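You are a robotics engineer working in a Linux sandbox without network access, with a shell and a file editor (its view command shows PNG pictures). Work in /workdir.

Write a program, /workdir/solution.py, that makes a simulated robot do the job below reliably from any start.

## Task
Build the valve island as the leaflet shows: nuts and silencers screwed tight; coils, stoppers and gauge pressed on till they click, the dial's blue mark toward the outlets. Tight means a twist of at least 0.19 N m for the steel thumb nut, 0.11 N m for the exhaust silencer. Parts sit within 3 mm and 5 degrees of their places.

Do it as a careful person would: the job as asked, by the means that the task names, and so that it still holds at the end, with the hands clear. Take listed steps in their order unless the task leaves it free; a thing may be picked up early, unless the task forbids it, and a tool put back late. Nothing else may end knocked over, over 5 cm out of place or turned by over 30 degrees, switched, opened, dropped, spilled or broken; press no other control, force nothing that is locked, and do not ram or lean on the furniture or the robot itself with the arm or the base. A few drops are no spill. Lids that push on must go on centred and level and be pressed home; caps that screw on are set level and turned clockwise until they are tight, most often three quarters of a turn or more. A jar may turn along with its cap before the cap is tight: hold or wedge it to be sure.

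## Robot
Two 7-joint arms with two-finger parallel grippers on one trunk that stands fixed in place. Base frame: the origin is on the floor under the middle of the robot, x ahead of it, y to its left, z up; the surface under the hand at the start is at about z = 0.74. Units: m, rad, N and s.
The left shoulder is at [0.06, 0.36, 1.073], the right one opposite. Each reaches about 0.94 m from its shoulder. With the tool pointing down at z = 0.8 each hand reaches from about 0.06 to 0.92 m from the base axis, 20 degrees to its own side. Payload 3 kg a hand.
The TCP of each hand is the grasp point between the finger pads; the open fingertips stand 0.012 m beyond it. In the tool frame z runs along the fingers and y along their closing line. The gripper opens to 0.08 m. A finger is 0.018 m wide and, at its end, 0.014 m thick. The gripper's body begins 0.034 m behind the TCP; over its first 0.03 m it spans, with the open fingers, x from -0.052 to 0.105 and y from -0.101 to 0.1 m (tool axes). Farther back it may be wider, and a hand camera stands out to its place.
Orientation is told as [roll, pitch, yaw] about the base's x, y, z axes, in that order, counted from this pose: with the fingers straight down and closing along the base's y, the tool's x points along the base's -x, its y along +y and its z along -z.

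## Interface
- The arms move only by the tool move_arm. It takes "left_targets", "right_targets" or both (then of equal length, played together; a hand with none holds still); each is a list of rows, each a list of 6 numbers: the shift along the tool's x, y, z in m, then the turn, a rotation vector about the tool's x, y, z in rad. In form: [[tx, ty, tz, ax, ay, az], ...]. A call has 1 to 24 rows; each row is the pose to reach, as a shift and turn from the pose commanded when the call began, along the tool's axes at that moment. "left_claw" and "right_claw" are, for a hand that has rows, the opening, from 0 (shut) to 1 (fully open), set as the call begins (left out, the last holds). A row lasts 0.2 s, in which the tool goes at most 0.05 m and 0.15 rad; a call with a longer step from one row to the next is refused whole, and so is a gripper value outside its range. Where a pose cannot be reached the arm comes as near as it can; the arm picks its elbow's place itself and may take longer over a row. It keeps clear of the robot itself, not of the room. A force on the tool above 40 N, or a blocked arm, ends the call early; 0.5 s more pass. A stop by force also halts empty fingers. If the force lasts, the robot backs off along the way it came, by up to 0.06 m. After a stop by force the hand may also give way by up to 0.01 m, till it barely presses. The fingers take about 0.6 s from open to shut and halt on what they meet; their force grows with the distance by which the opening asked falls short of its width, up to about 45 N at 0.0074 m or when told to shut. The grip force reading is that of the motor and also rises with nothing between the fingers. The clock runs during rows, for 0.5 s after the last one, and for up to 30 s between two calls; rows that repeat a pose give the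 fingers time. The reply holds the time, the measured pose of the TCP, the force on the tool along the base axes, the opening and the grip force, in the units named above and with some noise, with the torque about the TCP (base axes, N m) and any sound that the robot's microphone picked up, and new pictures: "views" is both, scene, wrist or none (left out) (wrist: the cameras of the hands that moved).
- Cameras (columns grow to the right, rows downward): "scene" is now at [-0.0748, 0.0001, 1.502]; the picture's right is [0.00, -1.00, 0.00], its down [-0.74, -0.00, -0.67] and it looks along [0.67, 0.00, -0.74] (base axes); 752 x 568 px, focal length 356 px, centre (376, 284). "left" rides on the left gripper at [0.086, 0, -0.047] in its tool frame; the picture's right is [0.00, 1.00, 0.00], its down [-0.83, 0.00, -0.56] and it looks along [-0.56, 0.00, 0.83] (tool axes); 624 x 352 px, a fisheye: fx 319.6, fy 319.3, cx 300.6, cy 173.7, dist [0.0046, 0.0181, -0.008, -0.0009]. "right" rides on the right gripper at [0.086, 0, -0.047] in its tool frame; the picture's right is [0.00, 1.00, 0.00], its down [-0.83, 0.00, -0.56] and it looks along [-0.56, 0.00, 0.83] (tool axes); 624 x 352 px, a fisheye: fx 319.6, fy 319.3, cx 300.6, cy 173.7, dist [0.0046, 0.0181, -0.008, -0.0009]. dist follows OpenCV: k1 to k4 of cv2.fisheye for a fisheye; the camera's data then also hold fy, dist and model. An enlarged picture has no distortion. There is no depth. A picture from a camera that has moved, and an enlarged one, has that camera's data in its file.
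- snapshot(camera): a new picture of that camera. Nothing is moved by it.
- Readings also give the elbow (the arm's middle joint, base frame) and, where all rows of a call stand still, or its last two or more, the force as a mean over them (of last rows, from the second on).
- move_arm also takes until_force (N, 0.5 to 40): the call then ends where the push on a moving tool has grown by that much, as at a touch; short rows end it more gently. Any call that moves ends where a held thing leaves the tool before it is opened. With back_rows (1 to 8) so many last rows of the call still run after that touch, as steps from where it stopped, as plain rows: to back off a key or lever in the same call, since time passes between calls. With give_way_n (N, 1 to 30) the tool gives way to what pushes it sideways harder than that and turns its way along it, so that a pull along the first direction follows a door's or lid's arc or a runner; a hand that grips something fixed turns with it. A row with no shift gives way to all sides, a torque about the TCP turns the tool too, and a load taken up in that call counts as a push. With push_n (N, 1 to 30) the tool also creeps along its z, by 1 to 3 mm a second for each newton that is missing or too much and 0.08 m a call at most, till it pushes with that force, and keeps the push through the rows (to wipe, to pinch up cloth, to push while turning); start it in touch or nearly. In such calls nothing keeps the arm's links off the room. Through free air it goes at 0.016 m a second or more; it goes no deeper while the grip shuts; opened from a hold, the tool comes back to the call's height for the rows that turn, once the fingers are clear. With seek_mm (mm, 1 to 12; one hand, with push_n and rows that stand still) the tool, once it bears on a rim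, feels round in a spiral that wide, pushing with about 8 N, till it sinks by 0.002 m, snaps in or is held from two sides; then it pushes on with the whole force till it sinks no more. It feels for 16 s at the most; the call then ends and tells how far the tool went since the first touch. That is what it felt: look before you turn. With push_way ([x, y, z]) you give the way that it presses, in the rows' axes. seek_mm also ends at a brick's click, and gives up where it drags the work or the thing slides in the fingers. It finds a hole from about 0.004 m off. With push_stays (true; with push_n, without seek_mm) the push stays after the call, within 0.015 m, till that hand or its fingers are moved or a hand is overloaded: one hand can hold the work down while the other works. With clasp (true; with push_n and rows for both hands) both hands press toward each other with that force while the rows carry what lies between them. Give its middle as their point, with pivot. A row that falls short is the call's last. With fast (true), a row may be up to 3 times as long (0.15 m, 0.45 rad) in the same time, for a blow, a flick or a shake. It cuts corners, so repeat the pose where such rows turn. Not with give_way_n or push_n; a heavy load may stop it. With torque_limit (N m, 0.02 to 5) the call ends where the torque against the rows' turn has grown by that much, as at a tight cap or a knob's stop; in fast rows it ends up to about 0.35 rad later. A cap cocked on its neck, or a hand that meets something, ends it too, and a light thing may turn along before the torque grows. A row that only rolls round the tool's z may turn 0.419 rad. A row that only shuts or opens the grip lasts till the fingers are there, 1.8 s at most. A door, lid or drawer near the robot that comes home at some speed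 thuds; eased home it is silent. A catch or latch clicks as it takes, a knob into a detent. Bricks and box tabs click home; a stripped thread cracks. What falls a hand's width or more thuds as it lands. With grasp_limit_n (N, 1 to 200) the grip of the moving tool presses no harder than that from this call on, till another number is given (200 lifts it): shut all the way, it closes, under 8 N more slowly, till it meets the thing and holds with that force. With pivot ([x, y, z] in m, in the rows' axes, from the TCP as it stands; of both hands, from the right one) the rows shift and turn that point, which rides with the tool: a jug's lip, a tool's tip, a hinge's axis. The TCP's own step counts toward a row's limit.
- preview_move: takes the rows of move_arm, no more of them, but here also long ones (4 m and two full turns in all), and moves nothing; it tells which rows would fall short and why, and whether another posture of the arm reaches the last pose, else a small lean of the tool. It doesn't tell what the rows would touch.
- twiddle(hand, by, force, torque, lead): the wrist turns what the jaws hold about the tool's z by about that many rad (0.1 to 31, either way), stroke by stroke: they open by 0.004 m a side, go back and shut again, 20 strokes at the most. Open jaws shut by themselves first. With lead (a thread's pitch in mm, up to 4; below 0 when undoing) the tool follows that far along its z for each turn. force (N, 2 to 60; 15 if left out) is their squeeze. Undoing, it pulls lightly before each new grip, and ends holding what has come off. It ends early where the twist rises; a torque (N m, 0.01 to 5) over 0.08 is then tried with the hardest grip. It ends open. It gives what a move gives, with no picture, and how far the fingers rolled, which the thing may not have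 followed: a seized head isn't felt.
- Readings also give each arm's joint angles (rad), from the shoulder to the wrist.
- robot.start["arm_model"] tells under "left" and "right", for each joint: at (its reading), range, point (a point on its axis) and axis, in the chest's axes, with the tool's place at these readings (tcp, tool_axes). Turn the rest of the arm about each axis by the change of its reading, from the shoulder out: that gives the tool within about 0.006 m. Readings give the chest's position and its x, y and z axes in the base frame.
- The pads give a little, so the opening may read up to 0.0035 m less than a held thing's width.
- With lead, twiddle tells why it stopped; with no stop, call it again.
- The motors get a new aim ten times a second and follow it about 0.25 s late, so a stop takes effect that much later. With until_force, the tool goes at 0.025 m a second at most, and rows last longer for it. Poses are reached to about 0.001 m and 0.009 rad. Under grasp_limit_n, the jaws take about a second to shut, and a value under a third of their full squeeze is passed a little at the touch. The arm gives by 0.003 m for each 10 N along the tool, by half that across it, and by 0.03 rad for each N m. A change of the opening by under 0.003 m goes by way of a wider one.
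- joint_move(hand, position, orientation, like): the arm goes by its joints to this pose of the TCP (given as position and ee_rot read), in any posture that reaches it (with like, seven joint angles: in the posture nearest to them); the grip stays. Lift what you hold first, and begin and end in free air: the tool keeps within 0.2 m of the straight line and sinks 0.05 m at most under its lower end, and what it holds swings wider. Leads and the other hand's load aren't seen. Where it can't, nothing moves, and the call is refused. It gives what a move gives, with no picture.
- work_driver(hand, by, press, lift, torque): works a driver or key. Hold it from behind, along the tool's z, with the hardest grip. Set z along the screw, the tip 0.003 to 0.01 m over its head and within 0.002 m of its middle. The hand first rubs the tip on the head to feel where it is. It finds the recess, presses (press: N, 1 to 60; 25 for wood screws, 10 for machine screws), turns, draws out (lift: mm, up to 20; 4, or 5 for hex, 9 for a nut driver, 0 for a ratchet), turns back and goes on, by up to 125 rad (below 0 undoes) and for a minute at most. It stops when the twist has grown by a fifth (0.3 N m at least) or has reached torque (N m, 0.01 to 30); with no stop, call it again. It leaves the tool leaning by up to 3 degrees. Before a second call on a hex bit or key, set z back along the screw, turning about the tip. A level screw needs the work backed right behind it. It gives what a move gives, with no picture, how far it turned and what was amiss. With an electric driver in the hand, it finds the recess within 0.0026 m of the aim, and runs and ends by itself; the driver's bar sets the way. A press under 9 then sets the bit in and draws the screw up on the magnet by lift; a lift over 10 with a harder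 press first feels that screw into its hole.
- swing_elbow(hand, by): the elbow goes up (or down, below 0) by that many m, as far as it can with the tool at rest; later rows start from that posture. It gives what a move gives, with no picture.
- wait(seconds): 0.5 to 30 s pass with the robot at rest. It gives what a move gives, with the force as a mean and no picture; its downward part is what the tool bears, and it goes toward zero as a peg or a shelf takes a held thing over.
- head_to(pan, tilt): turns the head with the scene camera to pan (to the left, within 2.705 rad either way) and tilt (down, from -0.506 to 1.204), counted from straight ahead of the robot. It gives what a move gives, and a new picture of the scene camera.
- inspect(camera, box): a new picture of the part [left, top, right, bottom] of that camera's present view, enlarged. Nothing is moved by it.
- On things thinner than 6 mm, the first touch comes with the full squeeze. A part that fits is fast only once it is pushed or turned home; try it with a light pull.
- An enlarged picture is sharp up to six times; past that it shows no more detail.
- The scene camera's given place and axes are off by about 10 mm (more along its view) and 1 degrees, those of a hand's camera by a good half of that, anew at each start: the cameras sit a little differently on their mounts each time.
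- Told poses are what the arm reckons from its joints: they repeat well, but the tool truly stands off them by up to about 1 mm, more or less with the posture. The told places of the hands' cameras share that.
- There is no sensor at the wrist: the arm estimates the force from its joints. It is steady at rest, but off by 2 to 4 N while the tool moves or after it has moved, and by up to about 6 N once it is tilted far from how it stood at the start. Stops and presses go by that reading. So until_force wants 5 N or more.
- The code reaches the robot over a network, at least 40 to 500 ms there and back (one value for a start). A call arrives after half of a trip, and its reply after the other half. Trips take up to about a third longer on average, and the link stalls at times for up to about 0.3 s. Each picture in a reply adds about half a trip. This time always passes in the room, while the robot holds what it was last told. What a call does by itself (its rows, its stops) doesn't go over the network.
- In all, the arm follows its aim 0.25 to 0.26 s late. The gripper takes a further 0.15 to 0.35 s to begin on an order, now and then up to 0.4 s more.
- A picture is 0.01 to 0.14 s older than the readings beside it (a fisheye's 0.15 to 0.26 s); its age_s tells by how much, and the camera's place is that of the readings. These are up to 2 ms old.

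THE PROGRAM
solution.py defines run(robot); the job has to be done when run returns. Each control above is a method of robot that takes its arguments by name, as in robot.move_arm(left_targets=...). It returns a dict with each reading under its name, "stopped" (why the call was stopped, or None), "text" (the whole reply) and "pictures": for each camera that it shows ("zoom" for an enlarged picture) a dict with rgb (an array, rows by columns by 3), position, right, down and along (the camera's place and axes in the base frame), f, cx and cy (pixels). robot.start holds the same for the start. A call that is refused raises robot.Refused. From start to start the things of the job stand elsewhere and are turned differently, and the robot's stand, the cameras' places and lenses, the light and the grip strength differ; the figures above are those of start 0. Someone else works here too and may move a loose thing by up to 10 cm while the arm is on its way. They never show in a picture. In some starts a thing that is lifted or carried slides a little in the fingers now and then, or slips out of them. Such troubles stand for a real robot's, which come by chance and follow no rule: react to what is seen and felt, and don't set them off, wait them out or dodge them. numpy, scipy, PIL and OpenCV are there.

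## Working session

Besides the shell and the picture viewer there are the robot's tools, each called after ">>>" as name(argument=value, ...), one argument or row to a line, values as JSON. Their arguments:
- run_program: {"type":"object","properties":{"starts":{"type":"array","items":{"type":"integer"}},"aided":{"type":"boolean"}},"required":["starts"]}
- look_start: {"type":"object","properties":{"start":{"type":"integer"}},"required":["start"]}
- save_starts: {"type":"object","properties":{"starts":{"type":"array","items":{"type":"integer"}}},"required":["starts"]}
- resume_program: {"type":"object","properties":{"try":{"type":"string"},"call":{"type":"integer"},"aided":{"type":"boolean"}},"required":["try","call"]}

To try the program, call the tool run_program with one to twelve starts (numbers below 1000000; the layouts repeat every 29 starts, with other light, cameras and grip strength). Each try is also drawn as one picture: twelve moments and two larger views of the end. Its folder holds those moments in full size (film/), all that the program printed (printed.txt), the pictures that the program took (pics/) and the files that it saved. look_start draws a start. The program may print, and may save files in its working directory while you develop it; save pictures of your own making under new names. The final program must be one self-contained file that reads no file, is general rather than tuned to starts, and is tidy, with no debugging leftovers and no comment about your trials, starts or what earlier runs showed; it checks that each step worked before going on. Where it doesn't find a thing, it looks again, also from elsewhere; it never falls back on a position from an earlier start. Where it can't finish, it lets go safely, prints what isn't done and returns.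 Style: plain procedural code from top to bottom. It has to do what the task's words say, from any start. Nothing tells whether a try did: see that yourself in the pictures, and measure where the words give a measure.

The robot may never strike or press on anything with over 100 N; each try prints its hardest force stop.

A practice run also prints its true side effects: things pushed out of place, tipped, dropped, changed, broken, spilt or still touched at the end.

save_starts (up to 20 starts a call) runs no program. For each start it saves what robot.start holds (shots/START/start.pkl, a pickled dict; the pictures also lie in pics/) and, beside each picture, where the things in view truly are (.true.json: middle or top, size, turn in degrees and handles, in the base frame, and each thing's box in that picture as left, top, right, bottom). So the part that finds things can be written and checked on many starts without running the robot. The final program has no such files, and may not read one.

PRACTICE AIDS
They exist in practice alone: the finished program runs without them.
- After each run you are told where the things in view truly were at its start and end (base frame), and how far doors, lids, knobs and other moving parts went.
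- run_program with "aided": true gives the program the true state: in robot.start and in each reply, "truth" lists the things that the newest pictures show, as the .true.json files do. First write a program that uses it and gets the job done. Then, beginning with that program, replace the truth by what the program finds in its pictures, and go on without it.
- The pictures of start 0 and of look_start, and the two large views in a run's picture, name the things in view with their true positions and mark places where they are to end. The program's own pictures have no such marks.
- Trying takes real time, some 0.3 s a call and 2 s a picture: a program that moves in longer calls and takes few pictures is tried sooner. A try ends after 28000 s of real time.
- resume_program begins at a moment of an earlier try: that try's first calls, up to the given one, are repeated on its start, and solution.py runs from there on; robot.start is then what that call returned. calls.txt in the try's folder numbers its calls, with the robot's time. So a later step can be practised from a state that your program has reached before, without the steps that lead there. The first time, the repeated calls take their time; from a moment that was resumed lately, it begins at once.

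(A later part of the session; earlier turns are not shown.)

```bash
cd /workdir; cat src/a_base.py src/b_models.py
```

```text
"""Build the valve island: valves, clamp bar, nuts, silencers, coils, stoppers, gauge.

Every thing on the bench has a small solid model, which is matched to the
pictures first by its colours and then by its edges. The same models give a
height map that keeps the hands clear. A part that cannot be taken from above
by a hand that also reaches its seat is first stood up on a free spot.

Poses are 4 x 4 matrices in the base frame; lengths are in metres, except in
the model tables, which are in millimetres.
"""
from dataclasses import dataclass
from types import SimpleNamespace

import cv2
import numpy as np
from scipy.optimize import least_squares
from scipy.spatial.transform import Rotation

MM = 0.001
DEG = np.pi / 180
MM_DEG = np.repeat([MM, DEG], 3)
TABLE = 0.74
HANDS = ("left", "right")
UP = np.array([0.0, 0.0, 1.0])

# What is known during a run: the robot, its readings, the cameras and the things.
S = SimpleNamespace()


class Trouble(Exception):
    """A step did not work; the text tells what was seen or felt."""


@dataclass(eq=False)
class Thing:
    """Something on the bench. Its pose is None while it is not found; a fitted part has a seat on the manifold."""
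    kind: str
    pose: np.ndarray = None
    seat: np.ndarray = None


def log(*words): pass  # DEV
# ---------------------------------------------------------------- geometry

def frame(position=(0, 0, 0), rotation=np.eye(3)):
    """Pose, or array of poses, from positions and rotation matrices."""
    position, rotation = np.asarray(position, float), np.asarray(rotation, float)
    pose = np.zeros(np.broadcast_shapes(position.shape[:-1], rotation.shape[:-2]) + (4, 4))
    pose[..., :3, :3], pose[..., :3, 3], pose[..., 3, 3] = rotation, position, 1
    return pose


def shift(x=0.0, y=0.0, z=0.0):
    return frame(np.stack(np.broadcast_arrays(x, y, z), -1))


def turn(x=0.0, y=0.0, z=0.0):
    """Pure rotation by the rotation vector (x, y, z)."""
    vector = np.stack(np.broadcast_arrays(x, y, z), -1).astype(float)
    matrices = Rotation.from_rotvec(vector.reshape(-1, 3)).as_matrix()
    return frame(rotation=matrices.reshape(vector.shape + (3,)))


def twist(six):
    """Pose from a shift and a rotation vector."""
    six = np.moveaxis(np.asarray(six, float), -1, 0)
    return shift(*six[:3]) @ turn(*six[3:])


def untwist(pose):
    turns = Rotation.from_matrix(pose[..., :3, :3].reshape(-1, 3, 3)).as_rotvec()
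    return np.concatenate([pose[..., :3, 3], turns.reshape(pose.shape[:-2] + (3,))], -1)


def inverse(pose):
    back = np.swapaxes(pose[..., :3, :3], -1, -2)
    return frame(-(back @ pose[..., :3, 3:])[..., 0], back)


def moved(pose, points):
    """Points (n, 3) as carried by a pose or by each of an array of poses."""
    return points @ np.swapaxes(pose[..., :3, :3], -1, -2) + pose[..., None, :3, 3]


def length(vectors):
    return np.linalg.norm(vectors, axis=-1)


def unit(vectors):
    return vectors / np.maximum(length(vectors), 1e-12)[..., None]


def tilt(pose):
    """Angle between a pose's z axis and the vertical."""
    return np.arccos(np.clip(pose[..., 2, 2], -1, 1))


def heading(pose):
    return np.arctan2(pose[..., 1, 0], pose[..., 0, 0])


def wrapped(angle):
    return (angle + np.pi) % (2 * np.pi) - np.pi


def blend(start, end, share):
    """Poses on the straight way from start to end."""
    return start @ twist(np.multiply.outer(share, untwist(inverse(start) @ end)))


def grid(*axes):
    return [a.ravel() for a in np.meshgrid(*axes, indexing="ij")]


def circle(count):
    return np.arange(count) * 2 * np.pi / count


def cells(low, high, spacing):
    """Middles of equal cells, no wider than spacing, that fill low..high."""
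    count = max(1, int(np.ceil((high - low) / spacing)))
    return low + (np.arange(count) + 0.5) * (high - low) / count


DOWN = turn(y=np.pi)
# ---------------------------------------------------------------- models (millimetres)

def drum(z0, z1, r0, r1, paint, x=0, y=0, exact=True):
    """Cylinder or cone frustum along z. Only exact solids lend their edges to a fit."""
    r = max(r0, r1)
    return SimpleNamespace(low=np.array([x - r, y - r, z0]) * MM, high=np.array([x + r, y + r, z1]) * MM,
                           radii=(r0 * MM, r1 * MM), paint=paint, exact=exact and paint != "plain")


def block(x, y, z, paint):
    low, high = np.array([x, y, z], float).T * MM
    return SimpleNamespace(low=low, high=high, radii=None, paint=paint, exact=paint != "plain")


# The manifold's origin lies on its top face, amid the gaskets; +y points away from the outlets.
PLATE = 26 * MM
STATIONS = (-60, -20, 20, 60)
STUDS = (-102, 102)
EXHAUSTS = (-95, 95)
AUXILIARIES = (-48, 48)
STUD_ROW, PORT_ROW, STEM, MARK = -14, -66, 14, 10.5

# The leaflet's steps: each part and its seat, which is the pose of its foot on the manifold.
SEATS = [(kind, shift(x * MM, y * MM, z * MM)) for kind, xs, y, z in (
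    ("valve", STATIONS, 0, 0), ("bar", (0,), STUD_ROW, 30), ("nut", STUDS, STUD_ROW, 38),
    ("silencer", EXHAUSTS, PORT_ROW, -9), ("coil", STATIONS, STEM, 30), ("stopper", AUXILIARIES, PORT_ROW, -10),
    ("gauge", (0,), PORT_ROW, -10)) for x in xs]
SCREWS, CLIPS = ("nut", "silencer"), ("coil", "stopper", "gauge")

LEAFLET_LEAN = 30 * DEG
WALLS = np.array([0.375, -0.68])  # back and right wall, from midway between the mats

# A part's origin is the middle of its foot; +z is up when it is fitted.
SOLIDS = {
    "manifold": [block((-122, 122), (-93, 36.6), (-0.5, 0), "white"),
                 block((-121.9, 121.9), (-92.9, 36.5), (-26, -0.5), "plain")]
    + [block((x - 11, x + 11), (-27, 27), (0, 0.05), "black") for x in STATIONS]
    + [drum(0, 8.5, 2.5, 2.5, "plain", x, y) for x in STATIONS for y in (-20, 20)]
    + [drum(0, 50, 4, 4, "plain", x, STUD_ROW) for x in STUDS]
    + [drum(0, 0.05, r, r, "hole", x, PORT_ROW) for x, r in ((-95, 7), (-48, 4.5), (0, 5.5), (48, 4.5), (95, 7))]
    + [block((x - 4, x + 4), (-100, -93), (-17, -9), "plain") for x in STATIONS],
    "valve": [block((-11.85, 11.85), (-27.8, 27.8), (0, 29.7), "blue"),
              block((-11.9, 11.9), (-20, 20), (13.7, 25.3), "white"),
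              drum(29.7, 44.3, 4.5, 4.5, "steel", 0, STEM), drum(44.3, 45.8, 4.5, 3.3, "steel", 0, STEM)],
    "bar": [block((-113.7, 113.7), (-8.83, 8.83), (0, 8), "orange")]
    + [drum(-0.05, 8.05, 4.75, 4.75, "hole", x) for x in STUDS],
    "nut": [drum(0, 2.3, 9, 9, "steel"), drum(2.3, 3.2, 9, 7.4, "steel"), drum(3.2, 13, 7.5, 7.5, "steel"),
            drum(13, 25, 12.7, 12.25, "steel"), drum(-0.05, 0, 4.6, 4.6, "hole")],
    "silencer": [drum(0, 2.2, 5, 6.4, "brass"), drum(2.2, 9, 6.4, 6.4, "brass"),
                 drum(9, 15, 12, 12, "brass", exact=False), drum(15, 36.6, 10.5, 10.5, "brown"),
                 drum(36.6, 39.8, 10.5, 9, "brown")],
    "coil": [drum(0, 8, 12, 12, "black"), drum(8, 14, 12.08, 12.08, "band"), drum(14, 22.9, 12, 12, "black"),
             drum(22.9, 25, 12, 10.5, "gloss"), drum(25, 25.8, 2.77, 2.77, "brass")],
    "stopper": [drum(0, 1.3, 2.8, 4, "red"), drum(1.3, 10, 4, 4, "red"), drum(10, 24.6, 7.5, 7.5, "red"),
                drum(24.6, 25.6, 7.5, 6.5, "red", exact=False)],
    "gauge": [drum(0, 1.3, 3.8, 5, "brass"), drum(1.3, 10, 5, 5, "brass"), drum(10, 18, 7.5, 7.5, "brass"),
              drum(18, 19.6, 18.5, 20.1, "black"), drum(19.6, 34.6, 20.1, 20.1, "black"),
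              drum(34.6, 36.2, 20.1, 18.3, "black"), drum(36.2, 36.25, 18.2, 18.2, "dial"),
              drum(36.25, 36.3, 3.5, 3.5, "blue", 0, -MARK, exact=False)],
    "left mat": [block((-140, 140), (-120, 120), (0, 8), "beige")]
    + [drum(8, 14, 3, 3, "plain", 0, y) for y in (-84, -28, 28, 84)],
    "right mat": [block((-140, 140), (-120, 120), (0, 8), "green")]
    + [drum(8, 14, 11, 11, "white", 90, y) for y in (-70, 0, 70)]
    + [drum(8, 14, 9, 9, "white", 16, y) for y in (0, 70)]
    + [drum(8, 18, 4, 4, "plain", -61, y) for y in (0, 70)],
    "leaflet": [block((0, 2), (-210, 210), (0, 297), "print")],
    "leaflet foot": [block((0, 0.1), (-210, 210), (0, 70), "white"), block((0, 0.1), (-235, 235), (-25, 0), "tinted")]
    + [block((0, 0.1), y, (0, 70), "tinted") for y in ((-235, -210), (210, 235))],
}

# Boxes (x, y, z, spacing of check points) round the hand's body, its camera and its flange, in the tool frame.
HAND_BODY = [((-17, 17), (-101, 101), (-52, -34), 8), ((-32, 32), (-104, 104), (-110, -62), 16),
             ((-53, -30), (-30, 30), (-95, -42), 10), ((72, 100), (-22, 22), (-60, -44), 9),
             ((30, 114), (-22, 22), (-95, -66), 14), ((-50, 50), (-50, 50), (-170, -105), 25)]


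def scatter(area, spacing):
    """Two columns of numbers in 0..1 that spread points evenly over an area."""
    k = np.arange(max(3, int(area / spacing ** 2))) + 0.5
    return k / len(k), k * 0.618034 % 1


def surface(solid, spacing):
    """Points on a solid, their normals and the area that each stands for."""
    low, high = solid.low, solid.high
    patches = []
    if solid.radii is None:
        for axis, side in zip(*grid([0, 1, 2], [0, 1])):
            area = np.delete(high - low, axis).prod()
            shares = np.insert(np.stack(scatter(area, spacing), 1), axis, side, 1)
            patches.append((low + shares * (high - low), (2 * side - 1) * np.eye(3)[axis], area))
    else:
        (r0, r1), rise, middle = solid.radii, high[2] - low[2], (low + high) * [0.5, 0.5, 0]
        for radii, heights, outward, upward, area in (
                ((r0, r1), (low[2], high[2]), rise, r0 - r1, np.pi * (r0 + r1) * np.hypot(rise, r0 - r1)),
                ((0, r0), (low[2], low[2]), 0, -1, np.pi * r0 ** 2),
                ((0, r1), (high[2], high[2]), 0, 1, np.pi * r1 ** 2)):
            share, around = scatter(area, spacing)
            out = np.stack([np.cos(2 * np.pi * around), np.sin(2 * np.pi * around), 0 * around], 1)
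            radius = np.sqrt(np.interp(share, [0, 1], np.square(radii)))
            points = middle + out * radius[:, None] + np.outer(np.interp(share, [0, 1], heights), UP)
            patches.append((points, unit(outward * out + upward * UP), area))
    return (np.vstack([p for p, _, _ in patches]), np.vstack([np.broadcast_to(n, p.shape) for p, n, _ in patches]),
            np.concatenate([np.full(len(p), area / len(p)) for p, _, area in patches]))


def rims(solid, spacing):
    """Points on a solid's sharp edges, and the edges' directions there."""
    low, high = solid.low, solid.high
    lines = []
    if solid.radii is None:
        for axis in np.flatnonzero(high - low > MM):
            spans = [[low[k], high[k]] for k in range(3)]
            spans[axis] = cells(low[axis] + 0.5 * MM, high[axis] - 0.5 * MM, spacing)
            lines.append((np.stack(grid(*spans), 1), np.eye(3)[axis]))
    else:
        for z, r in zip((low[2], high[2]), solid.radii):
            angle = circle(max(16, int(2 * np.pi * r / spacing)))
            out = np.stack([np.cos(angle), np.sin(angle), 0 * angle], 1)
            lines.append(((low + high) * [0.5, 0.5, 0] + r * out + z * UP, np.cross(UP, out)))
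    return np.vstack([p for p, _ in lines]), np.vstack([np.broadcast_to(t, p.shape) for p, t in lines])


def pierce(solid, eye, rays):
    """Distance along each ray to a solid (infinite for a miss) and the normal there."""
    rays = np.where(abs(rays) < 1e-9, 1e-9, rays)
    bounds = (solid.low - eye) / rays, (solid.high - eye) / rays
    enter, leave = np.minimum(*bounds), np.maximum(*bounds)
    if solid.radii is None:
        depth = enter.max(1)
        normals = -np.sign(rays) * (enter == depth[:, None])
        return np.where((depth < leave.min(1)) & (depth > 0), depth, np.inf), normals
    slope = (solid.radii[1] - solid.radii[0]) / (solid.high[2] - solid.low[2])
    off = (eye - (solid.low + solid.high) / 2)[..., :2]
    radius = solid.radii[0] + slope * (eye[..., 2] - solid.low[2])
    a = (rays[:, :2] ** 2).sum(1) - (slope * rays[:, 2]) ** 2
    b = (rays[:, :2] * off).sum(1) - slope * radius * rays[:, 2]
    c = (off ** 2).sum(-1) - radius ** 2
    root = b * b - a * c
    side = (-b - np.sqrt(np.maximum(root, 0))) / np.where(abs(a) < 1e-15, 1e-15, a)
    cap = enter[:, 2]
    on_cap = (a * cap + 2 * b) * cap + c <= 0
    on_side = (root > 0) & (side > cap) & (side < leave[:, 2])
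    depth = np.where(on_cap, cap, np.where(on_side, side, np.inf))
    normals = unit(np.c_[unit(off + side[:, None] * rays[:, :2]), np.full(len(rays), -slope)])
    normals[on_cap] = -np.sign(rays[on_cap, 2:]) * UP
    return np.where(depth > 0, depth, np.inf), normals


def passing(low, high, eye, rays):
    """Numbers of the rays that pass through the ball round a box."""
    to_middle = (low + high) / 2 - eye
    miss = (to_middle ** 2).sum(-1) - np.einsum("...k,...k", to_middle, rays) ** 2
    return np.flatnonzero(miss < ((high - low) ** 2).sum() / 4)


def bounds(solids):
    return np.min([solid.low for solid in solids], 0), np.max([solid.high for solid in solids], 0)


def cast(bodies, eye, rays):
    """What rays meet first among (solids, pose) pairs: distance, body number, paint and normal."""
    depth, body = np.full(len(rays), np.inf), np.full(len(rays), -1)
    paint, normal = np.full(len(rays), "", "U6"), np.zeros((len(rays), 3))
    for number, (solids, pose) in enumerate(bodies):
        local_eye, local_rays = (eye - pose[:3, 3]) @ pose[:3, :3], rays @ pose[:3, :3]
        close = passing(*bounds(solids), local_eye, local_rays)
        local_eye, local_rays = np.broadcast_to(local_eye, rays.shape)[close], local_rays[close]
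        for solid in solids if len(close) else ():
            near = passing(solid.low, solid.high, local_eye, local_rays)
            new, normals = pierce(solid, local_eye[near], local_rays[near])
            first = new < depth[close[near]]
            hit = close[near[first]]
            depth[hit], body[hit], paint[hit] = new[first], number, solid.paint
            normal[hit] = normals[first] @ pose[:3, :3].T
    return depth, body, paint, normal


SHAPES = {}
SIGHTLINES = unit(surface(block((-9, 9), (-9, 9), (-9, 9), ""), 4 * MM)[0])


def shape(kind):
    """Samples of a model: its skin for the map, coloured points for searching, edges for fitting."""
    if kind not in SHAPES:
        solids = SOLIDS[kind]
        low, high = bounds(solids)
        spacing = min(np.sqrt(sum(surface(s, 1.0)[2].sum() for s in solids) / 500), 8 * MM)
        samples = [surface(s, spacing) for s in solids]
        points, normals, areas = (np.concatenate(column) for column in zip(*samples))
        paints = np.concatenate([[s.paint] * len(sample[2]) for s, sample in zip(solids, samples)])
        rays = np.repeat(SIGHTLINES, len(points), 0)
        starts = np.tile(points + 0.01 * MM * normals, (len(SIGHTLINES), 1)) - rays
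        open_air = cast([(solids, np.eye(4))], starts, rays)[0].reshape(len(SIGHTLINES), -1) > 1 - 0.01 * MM
        shown = open_air * areas
        seen = shown.max(0) > 0
        edges = [rims(s, spacing / 2.5) for s in solids if s.exact]
        skin = np.vstack([surface(s, 1.1 * MM)[0] for s in solids] + [rims(s, MM)[0] for s in solids])
        SHAPES[kind] = SimpleNamespace(
            middle=(low + high) / 2, radius=length(high - low) / 2, height=high[2], spacing=spacing, skin=skin,
            hull=np.vstack([rims(s, spacing * 1.5)[0] for s in solids if s.paint != "hole"]).astype(np.float32),
            points=points[seen], normals=normals[seen], paints=paints[seen], shown=shown[:, seen].astype(np.float32),
            edges=np.vstack([p for p, _ in edges]), tangents=np.vstack([t for _, t in edges]))
    return SHAPES[kind]


def middle_of(thing):
    return moved(thing.pose, shape(thing.kind).middle[None])[0]


def fitted(kind=None):
    return [part for part in S.parts if part.seat is not None and kind in (None, part.kind)]


def loose(kind=None):
    return [part for part in S.parts if part.seat is None and kind in (None, part.kind)]


def occupant(seat):
    return next((part for part in fitted() if length((part.seat - seat)[:2, 3]) < MM), None)


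def on_manifold(part):
    low, high = bounds(SOLIDS["manifold"][:1])
    middle = moved(inverse(S.manifold.pose), middle_of(part)[None])[0]
    return (middle[:2] > low[:2]).all() and (middle[:2] < high[:2]).all()
```

```bash
cd /workdir; cat src/c_vision.py
```

```text
# ---------------------------------------------------------------- pictures

def as_view(camera, picture):
    """A picture with its camera's told pose, and the hands as they stood."""
    pose = frame(picture["position"], np.c_[picture["right"], picture["down"], picture["along"]])
    pose[:3, :3] = Rotation.from_matrix(pose[:3, :3]).as_matrix()
    return SimpleNamespace(camera=camera, rgb=picture["rgb"], told=pose, f=picture["f"], maps={},
                           light=cv2.GaussianBlur((picture["rgb"] / np.float32(255)) ** 2.2, (0, 0), 0.7),
                           centre=np.array([picture["cx"], picture["cy"]]) - 0.5,
                           tool=dict(S.tool), width=dict(S.width))


def eye_pose(view):
    """The camera's pose, corrected for how it sits on its mount."""
    return view.told @ twist(S.mount[view.camera])


def project(view, points):
    """Pixels of points given in the camera's own frame."""
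    return view.centre + view.f * points[..., :2] / np.maximum(points[..., 2:], 1e-3)


def pixels_of(view, points):
    return project(view, moved(inverse(eye_pose(view)), points))


def rays_through(view, pixels):
    local = np.c_[(pixels - view.centre) / view.f, np.ones(len(pixels))]
    return unit(local) @ eye_pose(view)[:3, :3].T


def photograph(camera, target, radius):
    """An enlarged picture of the ball of this radius round the target."""
    lens = S.lens[camera]
    pose = (S.tool[camera] @ lens.pose if camera in HANDS else lens.pose) @ twist(S.mount[camera])
    local = moved(inverse(pose), np.array([target]))[0]
    angle = np.arctan2(length(local[:2]), local[2])
    spread = np.arcsin(min(radius / length(local), 0.6))
    if camera in HANDS:
        middle, half = lens.centre + lens.f * angle * unit(local[:2]), lens.f * spread * np.ones(2)
    else:
        middle, half = project(lens, local), lens.f * radius / local[2] * lens.size / lens.size[0]
    half = np.minimum(half * max(1, lens.size[0] / 12 / half[0]), lens.size / 2)
    middle = np.clip(middle, half, lens.size - half)
    box = np.r_[middle - half, middle + half].round().astype(int).tolist()
    return as_view(camera, S.robot.inspect(camera=camera, box=box)["pictures"]["zoom"])


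def sample(image, pixels):
    """Image values at pixels (a, b, 2), interpolated; zero outside the image."""
    return cv2.remap(image, pixels.astype(np.float32), None, cv2.INTER_LINEAR)


def in_view(view, pixels, border=3):
    return ((pixels > border) & (pixels < np.array(view.rgb.shape[1::-1]) - border - 1)).all(-1)


def hand_solids(width):
    """Blocks that cover the hand as cameras see it."""
    half = width / 2 / MM
    solids = [block(x, y, z, "hand") for x, y, z, _ in HAND_BODY if x[0] < 0] + [drum(-300, -100, 75, 75, "hand")]
    for side in (-1, 1):
        for x, y, z in ((10, (0, 16.5), (-10, 13)), (12, (1, 23), (-20, -10)), (13, (8, 30), (-40, -20))):
            solids.append(block((-x, x), sorted(side * (half + np.array(y))), z, "hand"))
    return solids


def bodies_in(view, without=()):
    """The hands and the known things, as the ray caster wants them."""
    hands = [(hand_solids(view.width[hand]), view.tool[hand]) for hand in HANDS]
    return hands + [(SOLIDS[t.kind], t.pose) for t in S.things if t.pose is not None and t not in without]


# ---------------------------------------------------------------- searching by colour

def ramp(values, none, full):
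    return np.clip((values - none) / (full - none), 0, 1)


def half_size_rays(view):
    """Rays through the pixels of the view at half its size, and that size."""
    rows, columns = np.array(view.rgb.shape[:2]) // 2
    v, u = grid(np.arange(rows), np.arange(columns))
    return rays_through(view, 2.0 * np.c_[u, v] + 0.5), (rows, columns)


def tones(view):
    """Logarithmic colours of the view at half its size."""
    return np.log(cv2.resize(view.light, None, fx=0.5, fy=0.5, interpolation=cv2.INTER_AREA) + 0.004) / 2.2


def balance(views):
    """Take the bare table as the measure of a camera's brightness and colour cast."""
    samples = []
    for view in views:
        eye, rays = eye_pose(view)[:3, 3], half_size_rays(view)[0][::7]
        spots = eye + rays * (TABLE - eye[2]) / np.minimum(rays[:, 2:], -1e-6)
        bare = (abs(spots[:, :2] - [0.58, 0.05]) < [0.25, 0.5]).all(1) & (cast(bodies_in(view), eye, rays)[1] < 0)
        samples.append(tones(view).reshape(-1, 3)[::7][bare])
        view.maps.clear()
    S.white[views[0].camera] = np.median(np.vstack(samples), 0)


def likeness(tone):
    """For each paint, how much colours (as tones less the table's) look like it, from 0 to 1."""
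    level = tone.mean(-1)
    red, blue = tone[..., 0] - tone[..., 1] - 0.08, tone[..., 2] - tone[..., 1] - 0.1
    strength, hue = np.hypot(red, blue), np.arctan2(blue, red) / DEG

    def hues(low, high, least):
        return ramp(hue, low - 3, low + 3) * ramp(hue, high + 3, high - 3) * ramp(strength, 0.8 * least, 1.2 * least)

    grey = ramp(red + blue, -0.13, -0.09) * ramp(strength, 0.2, 0.13)
    pale = grey * ramp(level, -1.2, -0.8)
    black = ramp(level, -0.65, -0.95) * ramp(strength, 0.3, 0.2)
    return {"blue": hues(90, 170, 0.22), "red": hues(-24, 20, 0.3), "green": hues(-170, -100, 0.2),
            "orange": hues(-66, -26, 0.35) * ramp(red, 0.32, 0.42),
            "brown": hues(-74, -50, 0.33) * ramp(red, 0.5, 0.4), "brass": hues(-100, -68, 0.3),
            "beige": hues(-105, -30, 0.11) * ramp(strength, 0.36, 0.28),
            "black": black, "gloss": np.maximum(black, grey * ramp(level, -0.15, -0.35)),
            "white": pale, "steel": pale, "tinted": 1 - grey,
            "dial": np.maximum(pale, ramp(level, -1.2, -0.8) * ramp(strength, 0.26, 0.18) / 2),
            "band": ramp(level, -1.1, -0.8) * ramp(strength, 0.4, 0.3),
            "table": (1 - grey) * ramp(strength, 0.24, 0.18) * ramp(level, -1.2, -0.8)}


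def pixel_size(view):
    """Metres of the table that a pixel spans in the middle of a view."""
    eye = eye_pose(view)
    return (eye[2, 3] - TABLE) / max(-eye[2, 2], 0.3) / view.f


def paint_maps(view):
    """Likeness maps of a view. Steel that mirrors the ground looks dull: a shade darker than its surroundings."""
    if not view.maps:
        tone = tones(view) - S.white[view.camera]
        level = np.clip(160 + 100 * tone.mean(-1), 0, 255).astype(np.uint8)
        around = cv2.medianBlur(level, 2 * min(int(15 * MM / pixel_size(view)) + 1, 100) + 1)
        view.maps = likeness(tone)
        view.maps["dull"] = ramp(around - level.astype(float), 3, 14) * ramp(level.astype(float), 30, 60)
        view.maps["hole"] = 1 - np.maximum(view.maps["brown"], view.maps["red"])
    return view.maps


def clues(view, without=()):
    """Per paint, a map from -1 (surely not) to 1 (surely); it is 0 where known things explain the picture."""
    maps = paint_maps(view)
    rays, size = half_size_rays(view)
    paints = cast(bodies_in(view, without), eye_pose(view)[:3, 3], rays)[2].reshape(size)
    explained = np.zeros(size, np.float32)
    for paint in set(np.unique(paints)) - {"", "beige", "green"}:
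        near = cv2.dilate((paints == paint).astype(np.uint8), np.ones((5, 5), np.uint8))
        explained = np.maximum(explained, near * (np.minimum(2 * maps[paint], 1) if paint in maps else 1))
    return {paint: np.pad((2 * alike - 1) * (1 - explained), 1).astype(np.float32) for paint, alike in maps.items()}


def evidence(kind, poses, views, maps):
    """For each pose, the area (mm2) that looks as the model says less that which does not; and the whole area."""
    model = shape(kind)
    total, whole = np.zeros(len(poses)), np.zeros(len(poses))
    for view, clue in zip(views, maps):
        local = (inverse(eye_pose(view)) @ poses).astype(np.float32)
        sight = unit((moved(local, model.middle[None]) @ local[:, :3, :3])[:, 0])
        facing = sight @ model.normals.T
        areas = model.shown[np.argmax(sight @ SIGHTLINES.T, 1)] * np.maximum(-facing, 0) / MM ** 2
        for paint in set(model.paints) & set(clue):
            mine = model.paints == paint
            pixels = project(view, moved(local, model.points[mine].astype(np.float32))) / 2 + 0.75
            area, signs = areas[:, mine], sample(clue[paint], pixels)
            if paint == "steel":
                rising = poses[:, 2, :3] @ model.normals[mine].T
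                mirrors_ceiling = (poses[:, 2, :3] * sight).sum(1)[:, None] - 2 * facing[:, mine] * rising > 0.1
                area = area * np.where(mirrors_ceiling, 1, 0.4)
                signs = np.where(mirrors_ceiling, signs, np.maximum(signs, sample(clue["dull"], pixels)))
            total += (area * signs).sum(1)
            whole += (area * in_view(view, 2 * pixels + 0.5, -1)).sum(1)
    return total, whole


def ground():
    """Height map of what loose things can rest on."""
    return height_map([S.manifold] + S.mats + fitted()).reshape(-1)


def rested(kind, poses, heights):
    """The poses, raised or lowered till the thing touches the ground."""
    points = moved(poses.astype(np.float32), shape(kind).hull)
    return shift(z=(heights[map_cell(points)] - points[..., 2]).max(1)) @ poses


def climb(kind, poses, spread, views, maps, heights=None, rounds=12):
    """From a crowd of poses, climb in random steps (mm, degrees) to the pose with the best evidence."""
    middle = shift(*shape(kind).middle)
    for _ in range(rounds):
        poses = poses if heights is None else rested(kind, poses, heights)
        total, whole = evidence(kind, poses, views, maps)
        order = np.argsort(-total)
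        best = SimpleNamespace(pose=poses[order[0]], total=total[order[0]],
                               share=total[order[0]] / max(whole[order[0]], 50))
        parents = poses[np.repeat(order[:15], 10)] @ middle
        steps = S.random.normal(size=(150, 6)) * (S.random.random((150, 6)) < 0.6) * 0.08 ** S.random.random((150, 1))
        steps[:50:10] = 0
        places = shift(*parents[:, :3, 3].T)
        poses = places @ twist(steps * spread * MM_DEG) @ inverse(places) @ parents @ inverse(middle)
    return best


# ---------------------------------------------------------------- fitting edges

def model_edges(kind, eye):
    """Sharp edges of a model, and the outlines of its round bodies for an eye in its frame."""
    points, tangents = [shape(kind).edges], [shape(kind).tangents]
    for solid in SOLIDS[kind]:
        if solid.radii and solid.exact and solid.high[2] - solid.low[2] > 2 * MM:
            middle = (solid.low + solid.high) * [0.5, 0.5, 0]
            off = (eye - middle)[:2]
            half = np.arccos(min(1, solid.radii[0] / length(off)))
            z = cells(solid.low[2], solid.high[2], shape(kind).spacing / 2.5)
            for angle in np.arctan2(off[1], off[0]) + np.array([-half, half]):
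                out = np.array([np.cos(angle), np.sin(angle), 0])
                radius = np.interp(z, [solid.low[2], solid.high[2]], solid.radii)
                points.append(middle + np.outer(radius, out) + np.outer(z, UP))
                way = (solid.high[2] - solid.low[2]) * UP + np.diff(solid.radii) * out
                tangents.append(np.tile(unit(way), (len(z), 1)))
    return np.vstack(points), np.vstack(tangents)


def visible_edges(view, thing, pose, without=()):
    """Edge points of a thing that a view should show, their pixels, normals and the paints on both sides."""
    eye = eye_pose(view)[:3, 3]
    points, tangents = model_edges(thing.kind, moved(inverse(pose), eye[None])[0])
    world = moved(pose, points)
    pixels = pixels_of(view, world)
    along = pixels_of(view, moved(pose, points + 0.1 * MM * tangents)) - pixels
    distance = length(world - eye)
    keep = np.flatnonzero(in_view(view, pixels, 6) & (length(along) > 0.025 * MM * view.f / distance))
    points, pixels, distance = points[keep], pixels[keep], distance[keep]
    normals = unit(along[keep])[:, ::-1] * [1, -1]
    bodies = [(SOLIDS[thing.kind], pose)] + bodies_in(view, [thing, *without])
    rays = [rays_through(view, pixels + step * normals) for step in (-1.5, 0, 1.5)]
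    depth, body, paint, facing = (a.reshape((3, len(keep)) + a.shape[1:]) for a in cast(bodies, eye, np.vstack(rays)))
    depth = np.minimum(depth, (TABLE - eye[2]) / np.minimum(rays[1][:, 2], -1e-6) + MM * (body == 0))
    own = body[::2] == 0
    in_front = (depth[1] > distance - 1.2 * MM) & (own | (depth[::2] > distance + 2 * MM)).all(0)
    crease = (paint[0] != paint[2]) | ((facing[0] * facing[2]).sum(1) < 0.6) | (own[0] != own[1])
    keep = in_front & crease & own.any(0)
    return SimpleNamespace(points=points[keep], pixels=pixels[keep], normals=normals[keep],
                           paints=np.where(body < 0, "table", paint)[::2, keep].T)


def measure_edges(view, edges, reach):
    """Shift of each edge point, along its normal, to the best step in colour, and how clear that step is."""
    steps = np.arange(-2 * reach - 6, 2 * reach + 7) / 2
    across = edges.pixels[:, None] + steps[:, None] * edges.normals[:, None]
    along = (edges.normals[:, ::-1] * [1, -1])[:, None]
    colours = sum(sample(view.light, across + k * along) for k in (-1, 0, 1)) / 3
    level = (colours[:, 2:-8] + colours[:, 8:-2]).mean(2) / 2 + 0.03
    change = colours[:, 6:-4] - colours[:, 4:-6]
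    usual = unit(colours.mean(1, keepdims=True) + 0.01)
    shading = (change * usual).sum(2)
    slope = np.hypot(shading, 3 * length(change - shading[..., None] * usual))
    fitting = np.zeros_like(slope)
    for paint, alike in likeness(np.log(colours + 0.004) / 2.2 - S.white[view.camera]).items():
        expected = (edges.paints[:, 1] == paint) * 1.0 - (edges.paints[:, 0] == paint)
        fitting += expected[:, None] * (alike[:, 10:] - alike[:, :-10]) / 2
    peaks = np.pad((slope[:, 1:-1] >= slope[:, :-2]) & (slope[:, 1:-1] > slope[:, 2:]), ((0, 0), (1, 1)))
    worth = peaks * np.sqrt(slope / level) * np.exp(2 * fitting - 0.7 * (steps[5:-5] / reach) ** 2)
    rows, best = np.arange(len(slope)), np.argmax(worth[:, 1:-1], 1) + 1
    before, top, after = (slope[rows, best + k] for k in (-1, 0, 1))
    offset = steps[5 + best] + peaks[rows, best] * (before - after) / np.minimum(before - 2 * top + after, -1e-9) / 4
    return offset, (peaks * ramp(slope / level, 0.04, 0.2) * ramp(fitting, -0.6, 0.25))[rows, best]


def fit_edges(thing, views, placing, sigmas, reaches, x, without=()):
    """Least-squares fit of a thing's edges to views.

    placing(x) gives the thing's pose in each view's camera frame; x has the prior spreads sigmas.
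    The search for edges narrows through the reaches (metres). Returns x and the share of edges found.
    """
    for reach in reaches:
        found = []
        for view, local in zip(views, placing(x)):
            edges = visible_edges(view, thing, eye_pose(view) @ local, without)
            for part in [part for part in fitted() if thing is S.manifold and part.kind not in ("bar", "nut")]:
                more = visible_edges(view, part, eye_pose(view) @ local @ part.seat)
                more.points = moved(part.seat, more.points)
                edges = SimpleNamespace(**{key: np.concatenate([vars(edges)[key], vars(more)[key]])
                                           for key in vars(edges)})
            scale = view.f / length(local[:3, 3])
            edges.reach = int(np.clip(reach * scale, 2, 40))
            edges.offset, edges.clear = measure_edges(view, edges, edges.reach) if len(edges.points) else ([], [])
            edges.sigma = np.hypot(0.35, (0.2 if thing.kind == "nut" else 0.1) * MM * scale)
            found.append(edges)

        def misses(x):
            return np.concatenate([(((project(view, moved(local, e.points)) - e.pixels) * e.normals).sum(1) - e.offset)
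                                   / e.sigma for view, local, e in zip(views, placing(x), found)])

        clear = np.concatenate([e.clear for e in found])
        widest = np.concatenate([np.full(len(e.points), e.reach / e.sigma) for e in found])
        now = misses(x)
        jacobian = np.stack([(misses(x + 1e-6 * d) - now) / 1e-6 for d in np.eye(len(x))], 1)
        step = np.zeros_like(x)
        for narrowing in (0.6, 0.4, 0.3, 0.2, 0.15, 0.1, 0.1):
            left = now + jacobian @ step
            weight = 0.1 * clear / (1 + (left / np.maximum(narrowing * widest, 1.5)) ** 2) ** 2
            normal = jacobian.T @ (jacobian * weight[:, None]) + np.diag(sigmas ** -2.0)
            step = -np.linalg.solve(normal, jacobian.T @ (weight * now) + x / sigmas ** 2)
        x = x + step
    S.last = found, now + jacobian @ step  # DEV
    return x, (clear * (abs(now + jacobian @ step) < 2.5)).sum() / max(len(clear), 20)


def refine(thing, views, sigmas, reaches, axes=np.eye(4), without=()):
    """Fit a thing's pose to its edges. The spreads (mm, degrees) count about its middle, along the given axes."""
    pivot = frame(middle_of(thing), axes[:3, :3])
    eyes, rest = [inverse(eye_pose(view)) @ pivot for view in views], inverse(pivot) @ thing.pose
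    sigmas = np.maximum(sigmas, 1e-3) * MM_DEG
    x, found = fit_edges(thing, views, lambda x: eyes @ twist(x) @ rest, sigmas, np.array(reaches) * MM,
                         np.zeros(6), without)
    thing.pose = pivot @ twist(x) @ rest
    return found


def calibrate(views):
    """Find how a camera sits on its mount from its views of the manifold; a hand's camera also places that."""
    camera, model = views[0].camera, shape("manifold")
    told = np.array([view.told for view in views])
    spread = np.array([6, 6, 6, 0.8, 0.8, 0.8] + ([20, 20, 0.4, 0.05, 0.05, 3] if camera in HANDS else [1e-3] * 6))
    start = S.manifold.pose
    balance(views)
    seen = []
    for view in views:
        crowd = start @ twist(S.random.normal(size=(300, 6)) * [12, 12, 6, 0, 0, 1] * MM_DEG)
        S.manifold.pose = climb("manifold", crowd, (8, 8, 6, 0, 0, 2), [view], [clues(view, [S.manifold])]).pose
        refine(S.manifold, [view], (8, 8, 8, 1, 1, 2), (4, 2, 1))
        seen.append(pixels_of(view, moved(S.manifold.pose, model.edges[::20])))

    def placing(x):
        play_of_arm = twist(x[12:].reshape(-1, 6)) if len(x) > 12 else np.eye(4)
        return inverse(told @ twist(x[:6]) @ play_of_arm) @ start @ twist(x[6:12])

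    def misses(x):
        return np.concatenate([(project(view, moved(local, model.edges[::20])) - pixels).ravel() / 3
                               for view, local, pixels in zip(views, placing(x), seen)])

    sigmas = spread * np.tile(MM_DEG, 2)
    first = least_squares(lambda y: np.r_[misses(y * sigmas), y], np.zeros(12), loss="soft_l1").x * sigmas
    sigmas = np.r_[sigmas, np.tile(np.repeat([0.3, 0.06], 3) * MM_DEG, len(views) * (camera in HANDS))]
    x, found = fit_edges(S.manifold, views, placing, sigmas, np.array([3, 2, 1, 1]) * MM,
                         np.r_[first, np.zeros(len(sigmas) - 12)])
    S.mount[camera], S.manifold.pose = x[:6], start @ twist(x[6:12])
    balance(views)
    return found


# ---------------------------------------------------------------- finding things

MAIN_PAINT = {"bar": "orange", "valve": "blue", "gauge": "black", "coil": "gloss", "stopper": "red",
              "silencer": "brown", "nut": "steel"}
LEVEL = np.array([1, 1, 0, 0, 0, 1])


def strewn(count, xs, ys, z, yaw):
    """Level poses at random within these bounds."""
    places = shift(S.random.uniform(*xs, count), S.random.uniform(*ys, count), z)
    return places @ turn(z=S.random.uniform(-yaw, yaw, count))


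def find_manifold(views):
    """Search the whole bench for the manifold. Tells whether it was found."""
    maps = [clues(view, [S.manifold] + fitted()) for view in views]
    best = None
    for attempt in range(8):
        crowd = strewn(5000, (0.3, 0.9), (-0.3, 0.35), TABLE + PLATE, np.pi)
        find = climb("manifold", crowd, 20 * LEVEL, views, maps, rounds=20)
        about_turn = find.pose @ shift(y=-28 * MM) @ turn(z=np.pi) @ shift(y=28 * MM)
        rivals = np.array([find.pose, about_turn])[:, None] @ shift(x=0.04 * np.arange(-2, 3))
        find = climb("manifold", np.repeat(rivals.reshape(-1, 4, 4), 2, 0), 8 * LEVEL, views, maps)
        best = find if best is None or find.total > best.total else best
        if attempt and best.share > 0.78:
            break
    S.manifold.pose = best.pose
    return best.share > 0.5


def find_bench(wide):
    """Place the mats and the leaflet from one wide view. Tells whether all were found."""
    maps = [clues(wide)]
    finds = [climb("left mat", strewn(600, (0.5, 0.9), (0, 0.6), TABLE, 0.1), 12 * LEVEL, [wide], maps),
             climb("right mat", strewn(600, (0.5, 0.9), (-0.6, 0), TABLE, 0.1), 12 * LEVEL, [wide], maps),
             climb("leaflet foot", strewn(1500, (0.7, 1), (-0.3, 0.3), TABLE, 0) @ turn(y=LEAFLET_LEAN), 8 * LEVEL,
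                   [wide], maps)]
    for thing, find in zip(S.mats + [S.leaflet], finds):
        thing.pose = find.pose
    return min(find.share for find in finds) > 0.3


def seeds(kind, views, maps, count):
    """Places on the bench where the views show unexplained patches of a part's main paint."""
    found = []
    for view, clue in zip(views, maps):
        eye = eye_pose(view)[:3, 3]
        size = 2.5 * MM / pixel_size(view)
        patches = cv2.GaussianBlur(np.maximum(clue[MAIN_PAINT[kind]], 0), (0, 0), max(size, 1))
        rows, columns = np.nonzero((patches == cv2.dilate(patches, np.ones((7, 7)))) & (patches > 0.15))
        rays = rays_through(view, 2.0 * np.c_[columns, rows] - 1.5)
        steep = np.maximum(-rays[:, 2], 1e-6)
        depth = np.minimum(cast(bodies_in(view)[2:], eye, rays)[0], (eye[2] - TABLE) / steep)
        spots = eye + rays * (depth - 0.015 / steep)[:, None]
        found += [(-strength, *spot) for strength, spot in zip(patches[rows, columns], spots)]
    spots = []
    for _, *spot in sorted(found):
        on_table = (abs(spot[:2] - bench_middle()) < abs(WALLS) - [0.04, 0.07]).all() and spot[2] < TABLE + 0.1
        if on_table and all(length(spot - other) > shape(kind).radius for other in spots):
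            spots.append(np.array(spot))
    seats = [S.manifold.pose @ seat for name, seat in SEATS if name == kind and not occupant(seat)]
    return spots[:count] + [moved(seat, shape(kind).middle[None])[0] for seat in seats if kind == S.doubted]


def share_of(thing, views, maps):
    """How much of a thing's visible surface has the right colour, less the part that has not."""
    total, whole = evidence(thing.kind, thing.pose[None], views, maps)
    return total[0] / max(whole[0], 50)


def guesses(kind, spot, views, maps, heights, before=None):
    """For each way that a part may rest near a spot, its best pose there and how well that fits; the best first."""
    model, count = shape(kind), 500
    ways = [(0, 0, 0.12), (0, 4 if kind == "bar" else 14, 0)]
    if kind != "bar":
        ways += [(77 if kind == "nut" else 90, 6, 0), (180, 12 * (kind == "valve"), -0.04)]
    starts = [] if before is None else [(before, 0, 0.14) if tilt(before) < DEG else (before, 6, 0.02)]
    for angle, play, favour in ways:
        scatter_mm = S.random.normal(size=(count, 6)) * ([model.radius / 2.5 / MM] * 2 + [0, play, play, 0])
        crowd = shift(*spot) @ twist(scatter_mm * MM_DEG) @ turn(z=S.random.uniform(0, 2 * np.pi, count))
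        crowd = crowd @ turn(y=angle * DEG) @ turn(z=S.random.integers(0, 4, count) * np.pi / 2) @ shift(*-model.middle)
        steps = (model.radius / 4 / MM,) * 2 + (0, play / 2, play / 2, 20 if kind in ("valve", "bar") else 40)
        best = climb(kind, crowd, steps, views, maps, heights)
        if best.share > 0.1:
            starts.append((best.pose, play, favour))
            if kind == "valve":
                starts.append((best.pose @ turn(z=np.pi), play, favour))
            elif 0 < angle < 180:
                pivot = shift(*middle_of(Thing(kind, best.pose)))
                starts.append((pivot @ turn(z=np.pi) @ inverse(pivot) @ best.pose, play, favour))
    for name, seat in SEATS:
        pose = S.manifold.pose @ seat
        if name == kind and not occupant(seat) and length((pose[:3, 3] - spot)[:2]) < model.radius:
            crowd = shift(z=np.linspace(0, 12, 25) * MM) @ pose
            starts.append((crowd[np.argmax(evidence(kind, crowd, views, maps)[0])], 0, 0.15))
    results = []
    for pose, play, favour in starts:
        trial = Thing(kind, pose)
        edges = refine(trial, views, (3, 3, 1 if play else 0.3, play / 3, play / 3, 5), (2.5, 1.5, 1))
        total, whole = evidence(kind, trial.pose[None], views, maps)
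        results.append(SimpleNamespace(pose=trial.pose, edges=edges, total=total[0], play=play,
                                       share=total[0] / max(whole[0], 50), worth=edges + favour))
    for result in results:
        result.worth += result.total / max(max(r.total for r in results), 50)
    return sorted(results, key=lambda result: -result.worth)


def convincing(share, edges):
    return share > 0.25 and edges > 0.35 and share + edges > 0.9


def sees(view, point, border=10):
    return in_view(view, pixels_of(view, np.array([point])), border)[0]


def frames(view, part):
    """Whether a part lies well within the borders of a view."""
    middle = middle_of(part)
    return sees(view, middle, min(shape(part.kind).radius, 0.025) * view.f / length(middle - view.told[:3, 3]))


def survey(views):
    """Look in the views for the parts whose place is not known."""
    heights = ground()
    for kind in MAIN_PAINT:
        while lost := [part for part in loose(kind) if part.pose is None]:
            maps = [clues(view) for view in views]
            finds = []
            for spot in seeds(kind, views, maps, 2 * len(lost) + (8 if kind in ("gauge", "nut") else 2)):
                showing = [k for k, view in enumerate(views) if sees(view, spot, 0)]
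                if showing:
                    finds += guesses(kind, spot, [views[k] for k in showing], [maps[k] for k in showing], heights)[:1]
            S.finds = getattr(S, "finds", []) + [(kind, f) for f in finds]  # DEV
            taken = [place for place, other in S.mirages if other == kind and views[0].camera == "scene"]
            missing = len(lost)
            for find in sorted(finds, key=lambda find: -find.share - find.edges):
                middle = middle_of(Thing(kind, find.pose))
                apart = all(length(middle - place) > min(1.5 * shape(kind).radius, 0.05) for place in taken)
                whole = any(frames(view, Thing(kind, find.pose)) for view in views)
                if lost and apart and whole and convincing(find.share, find.edges):
                    lost.pop().pose = find.pose
                    taken.append(middle)
            if len(lost) == missing:
                break


def mark_angle(gauge, views):
    """Turn about the gauge's axis from where its model has the blue mark to where the views show it, or None."""
    radius, angle = np.meshgrid(np.linspace(4, 17, 27) * MM, circle(180))
    dial = np.stack([radius * np.sin(angle), -radius * np.cos(angle), 0 * radius + shape("gauge").height], -1)
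    points = moved(gauge.pose, dial.reshape(-1, 3))
    pull = 0
    for view in views:
        to_eye = eye_pose(view)[:3, 3] - points
        open_air = cast(bodies_in(view, [gauge]), points[0] + to_eye[0], -unit(to_eye))[0] > length(to_eye)
        tone = np.log(sample(view.light, pixels_of(view, points).reshape(180, 27, 2)) + 0.004) / 2.2
        blue = likeness(tone - S.white[view.camera])["blue"] * open_air.reshape(180, 27) * radius
        facing = unit(to_eye[0]) @ gauge.pose[:3, 2]
        direction = (blue * radius * np.exp(1j * angle)).sum() / (radius ** 2).sum()
        if facing > 0.2 and abs(direction) > 0.005:
            pull += direction * (facing * view.f / length(to_eye[0])) ** 2
    return np.angle(pull) if pull else None
```

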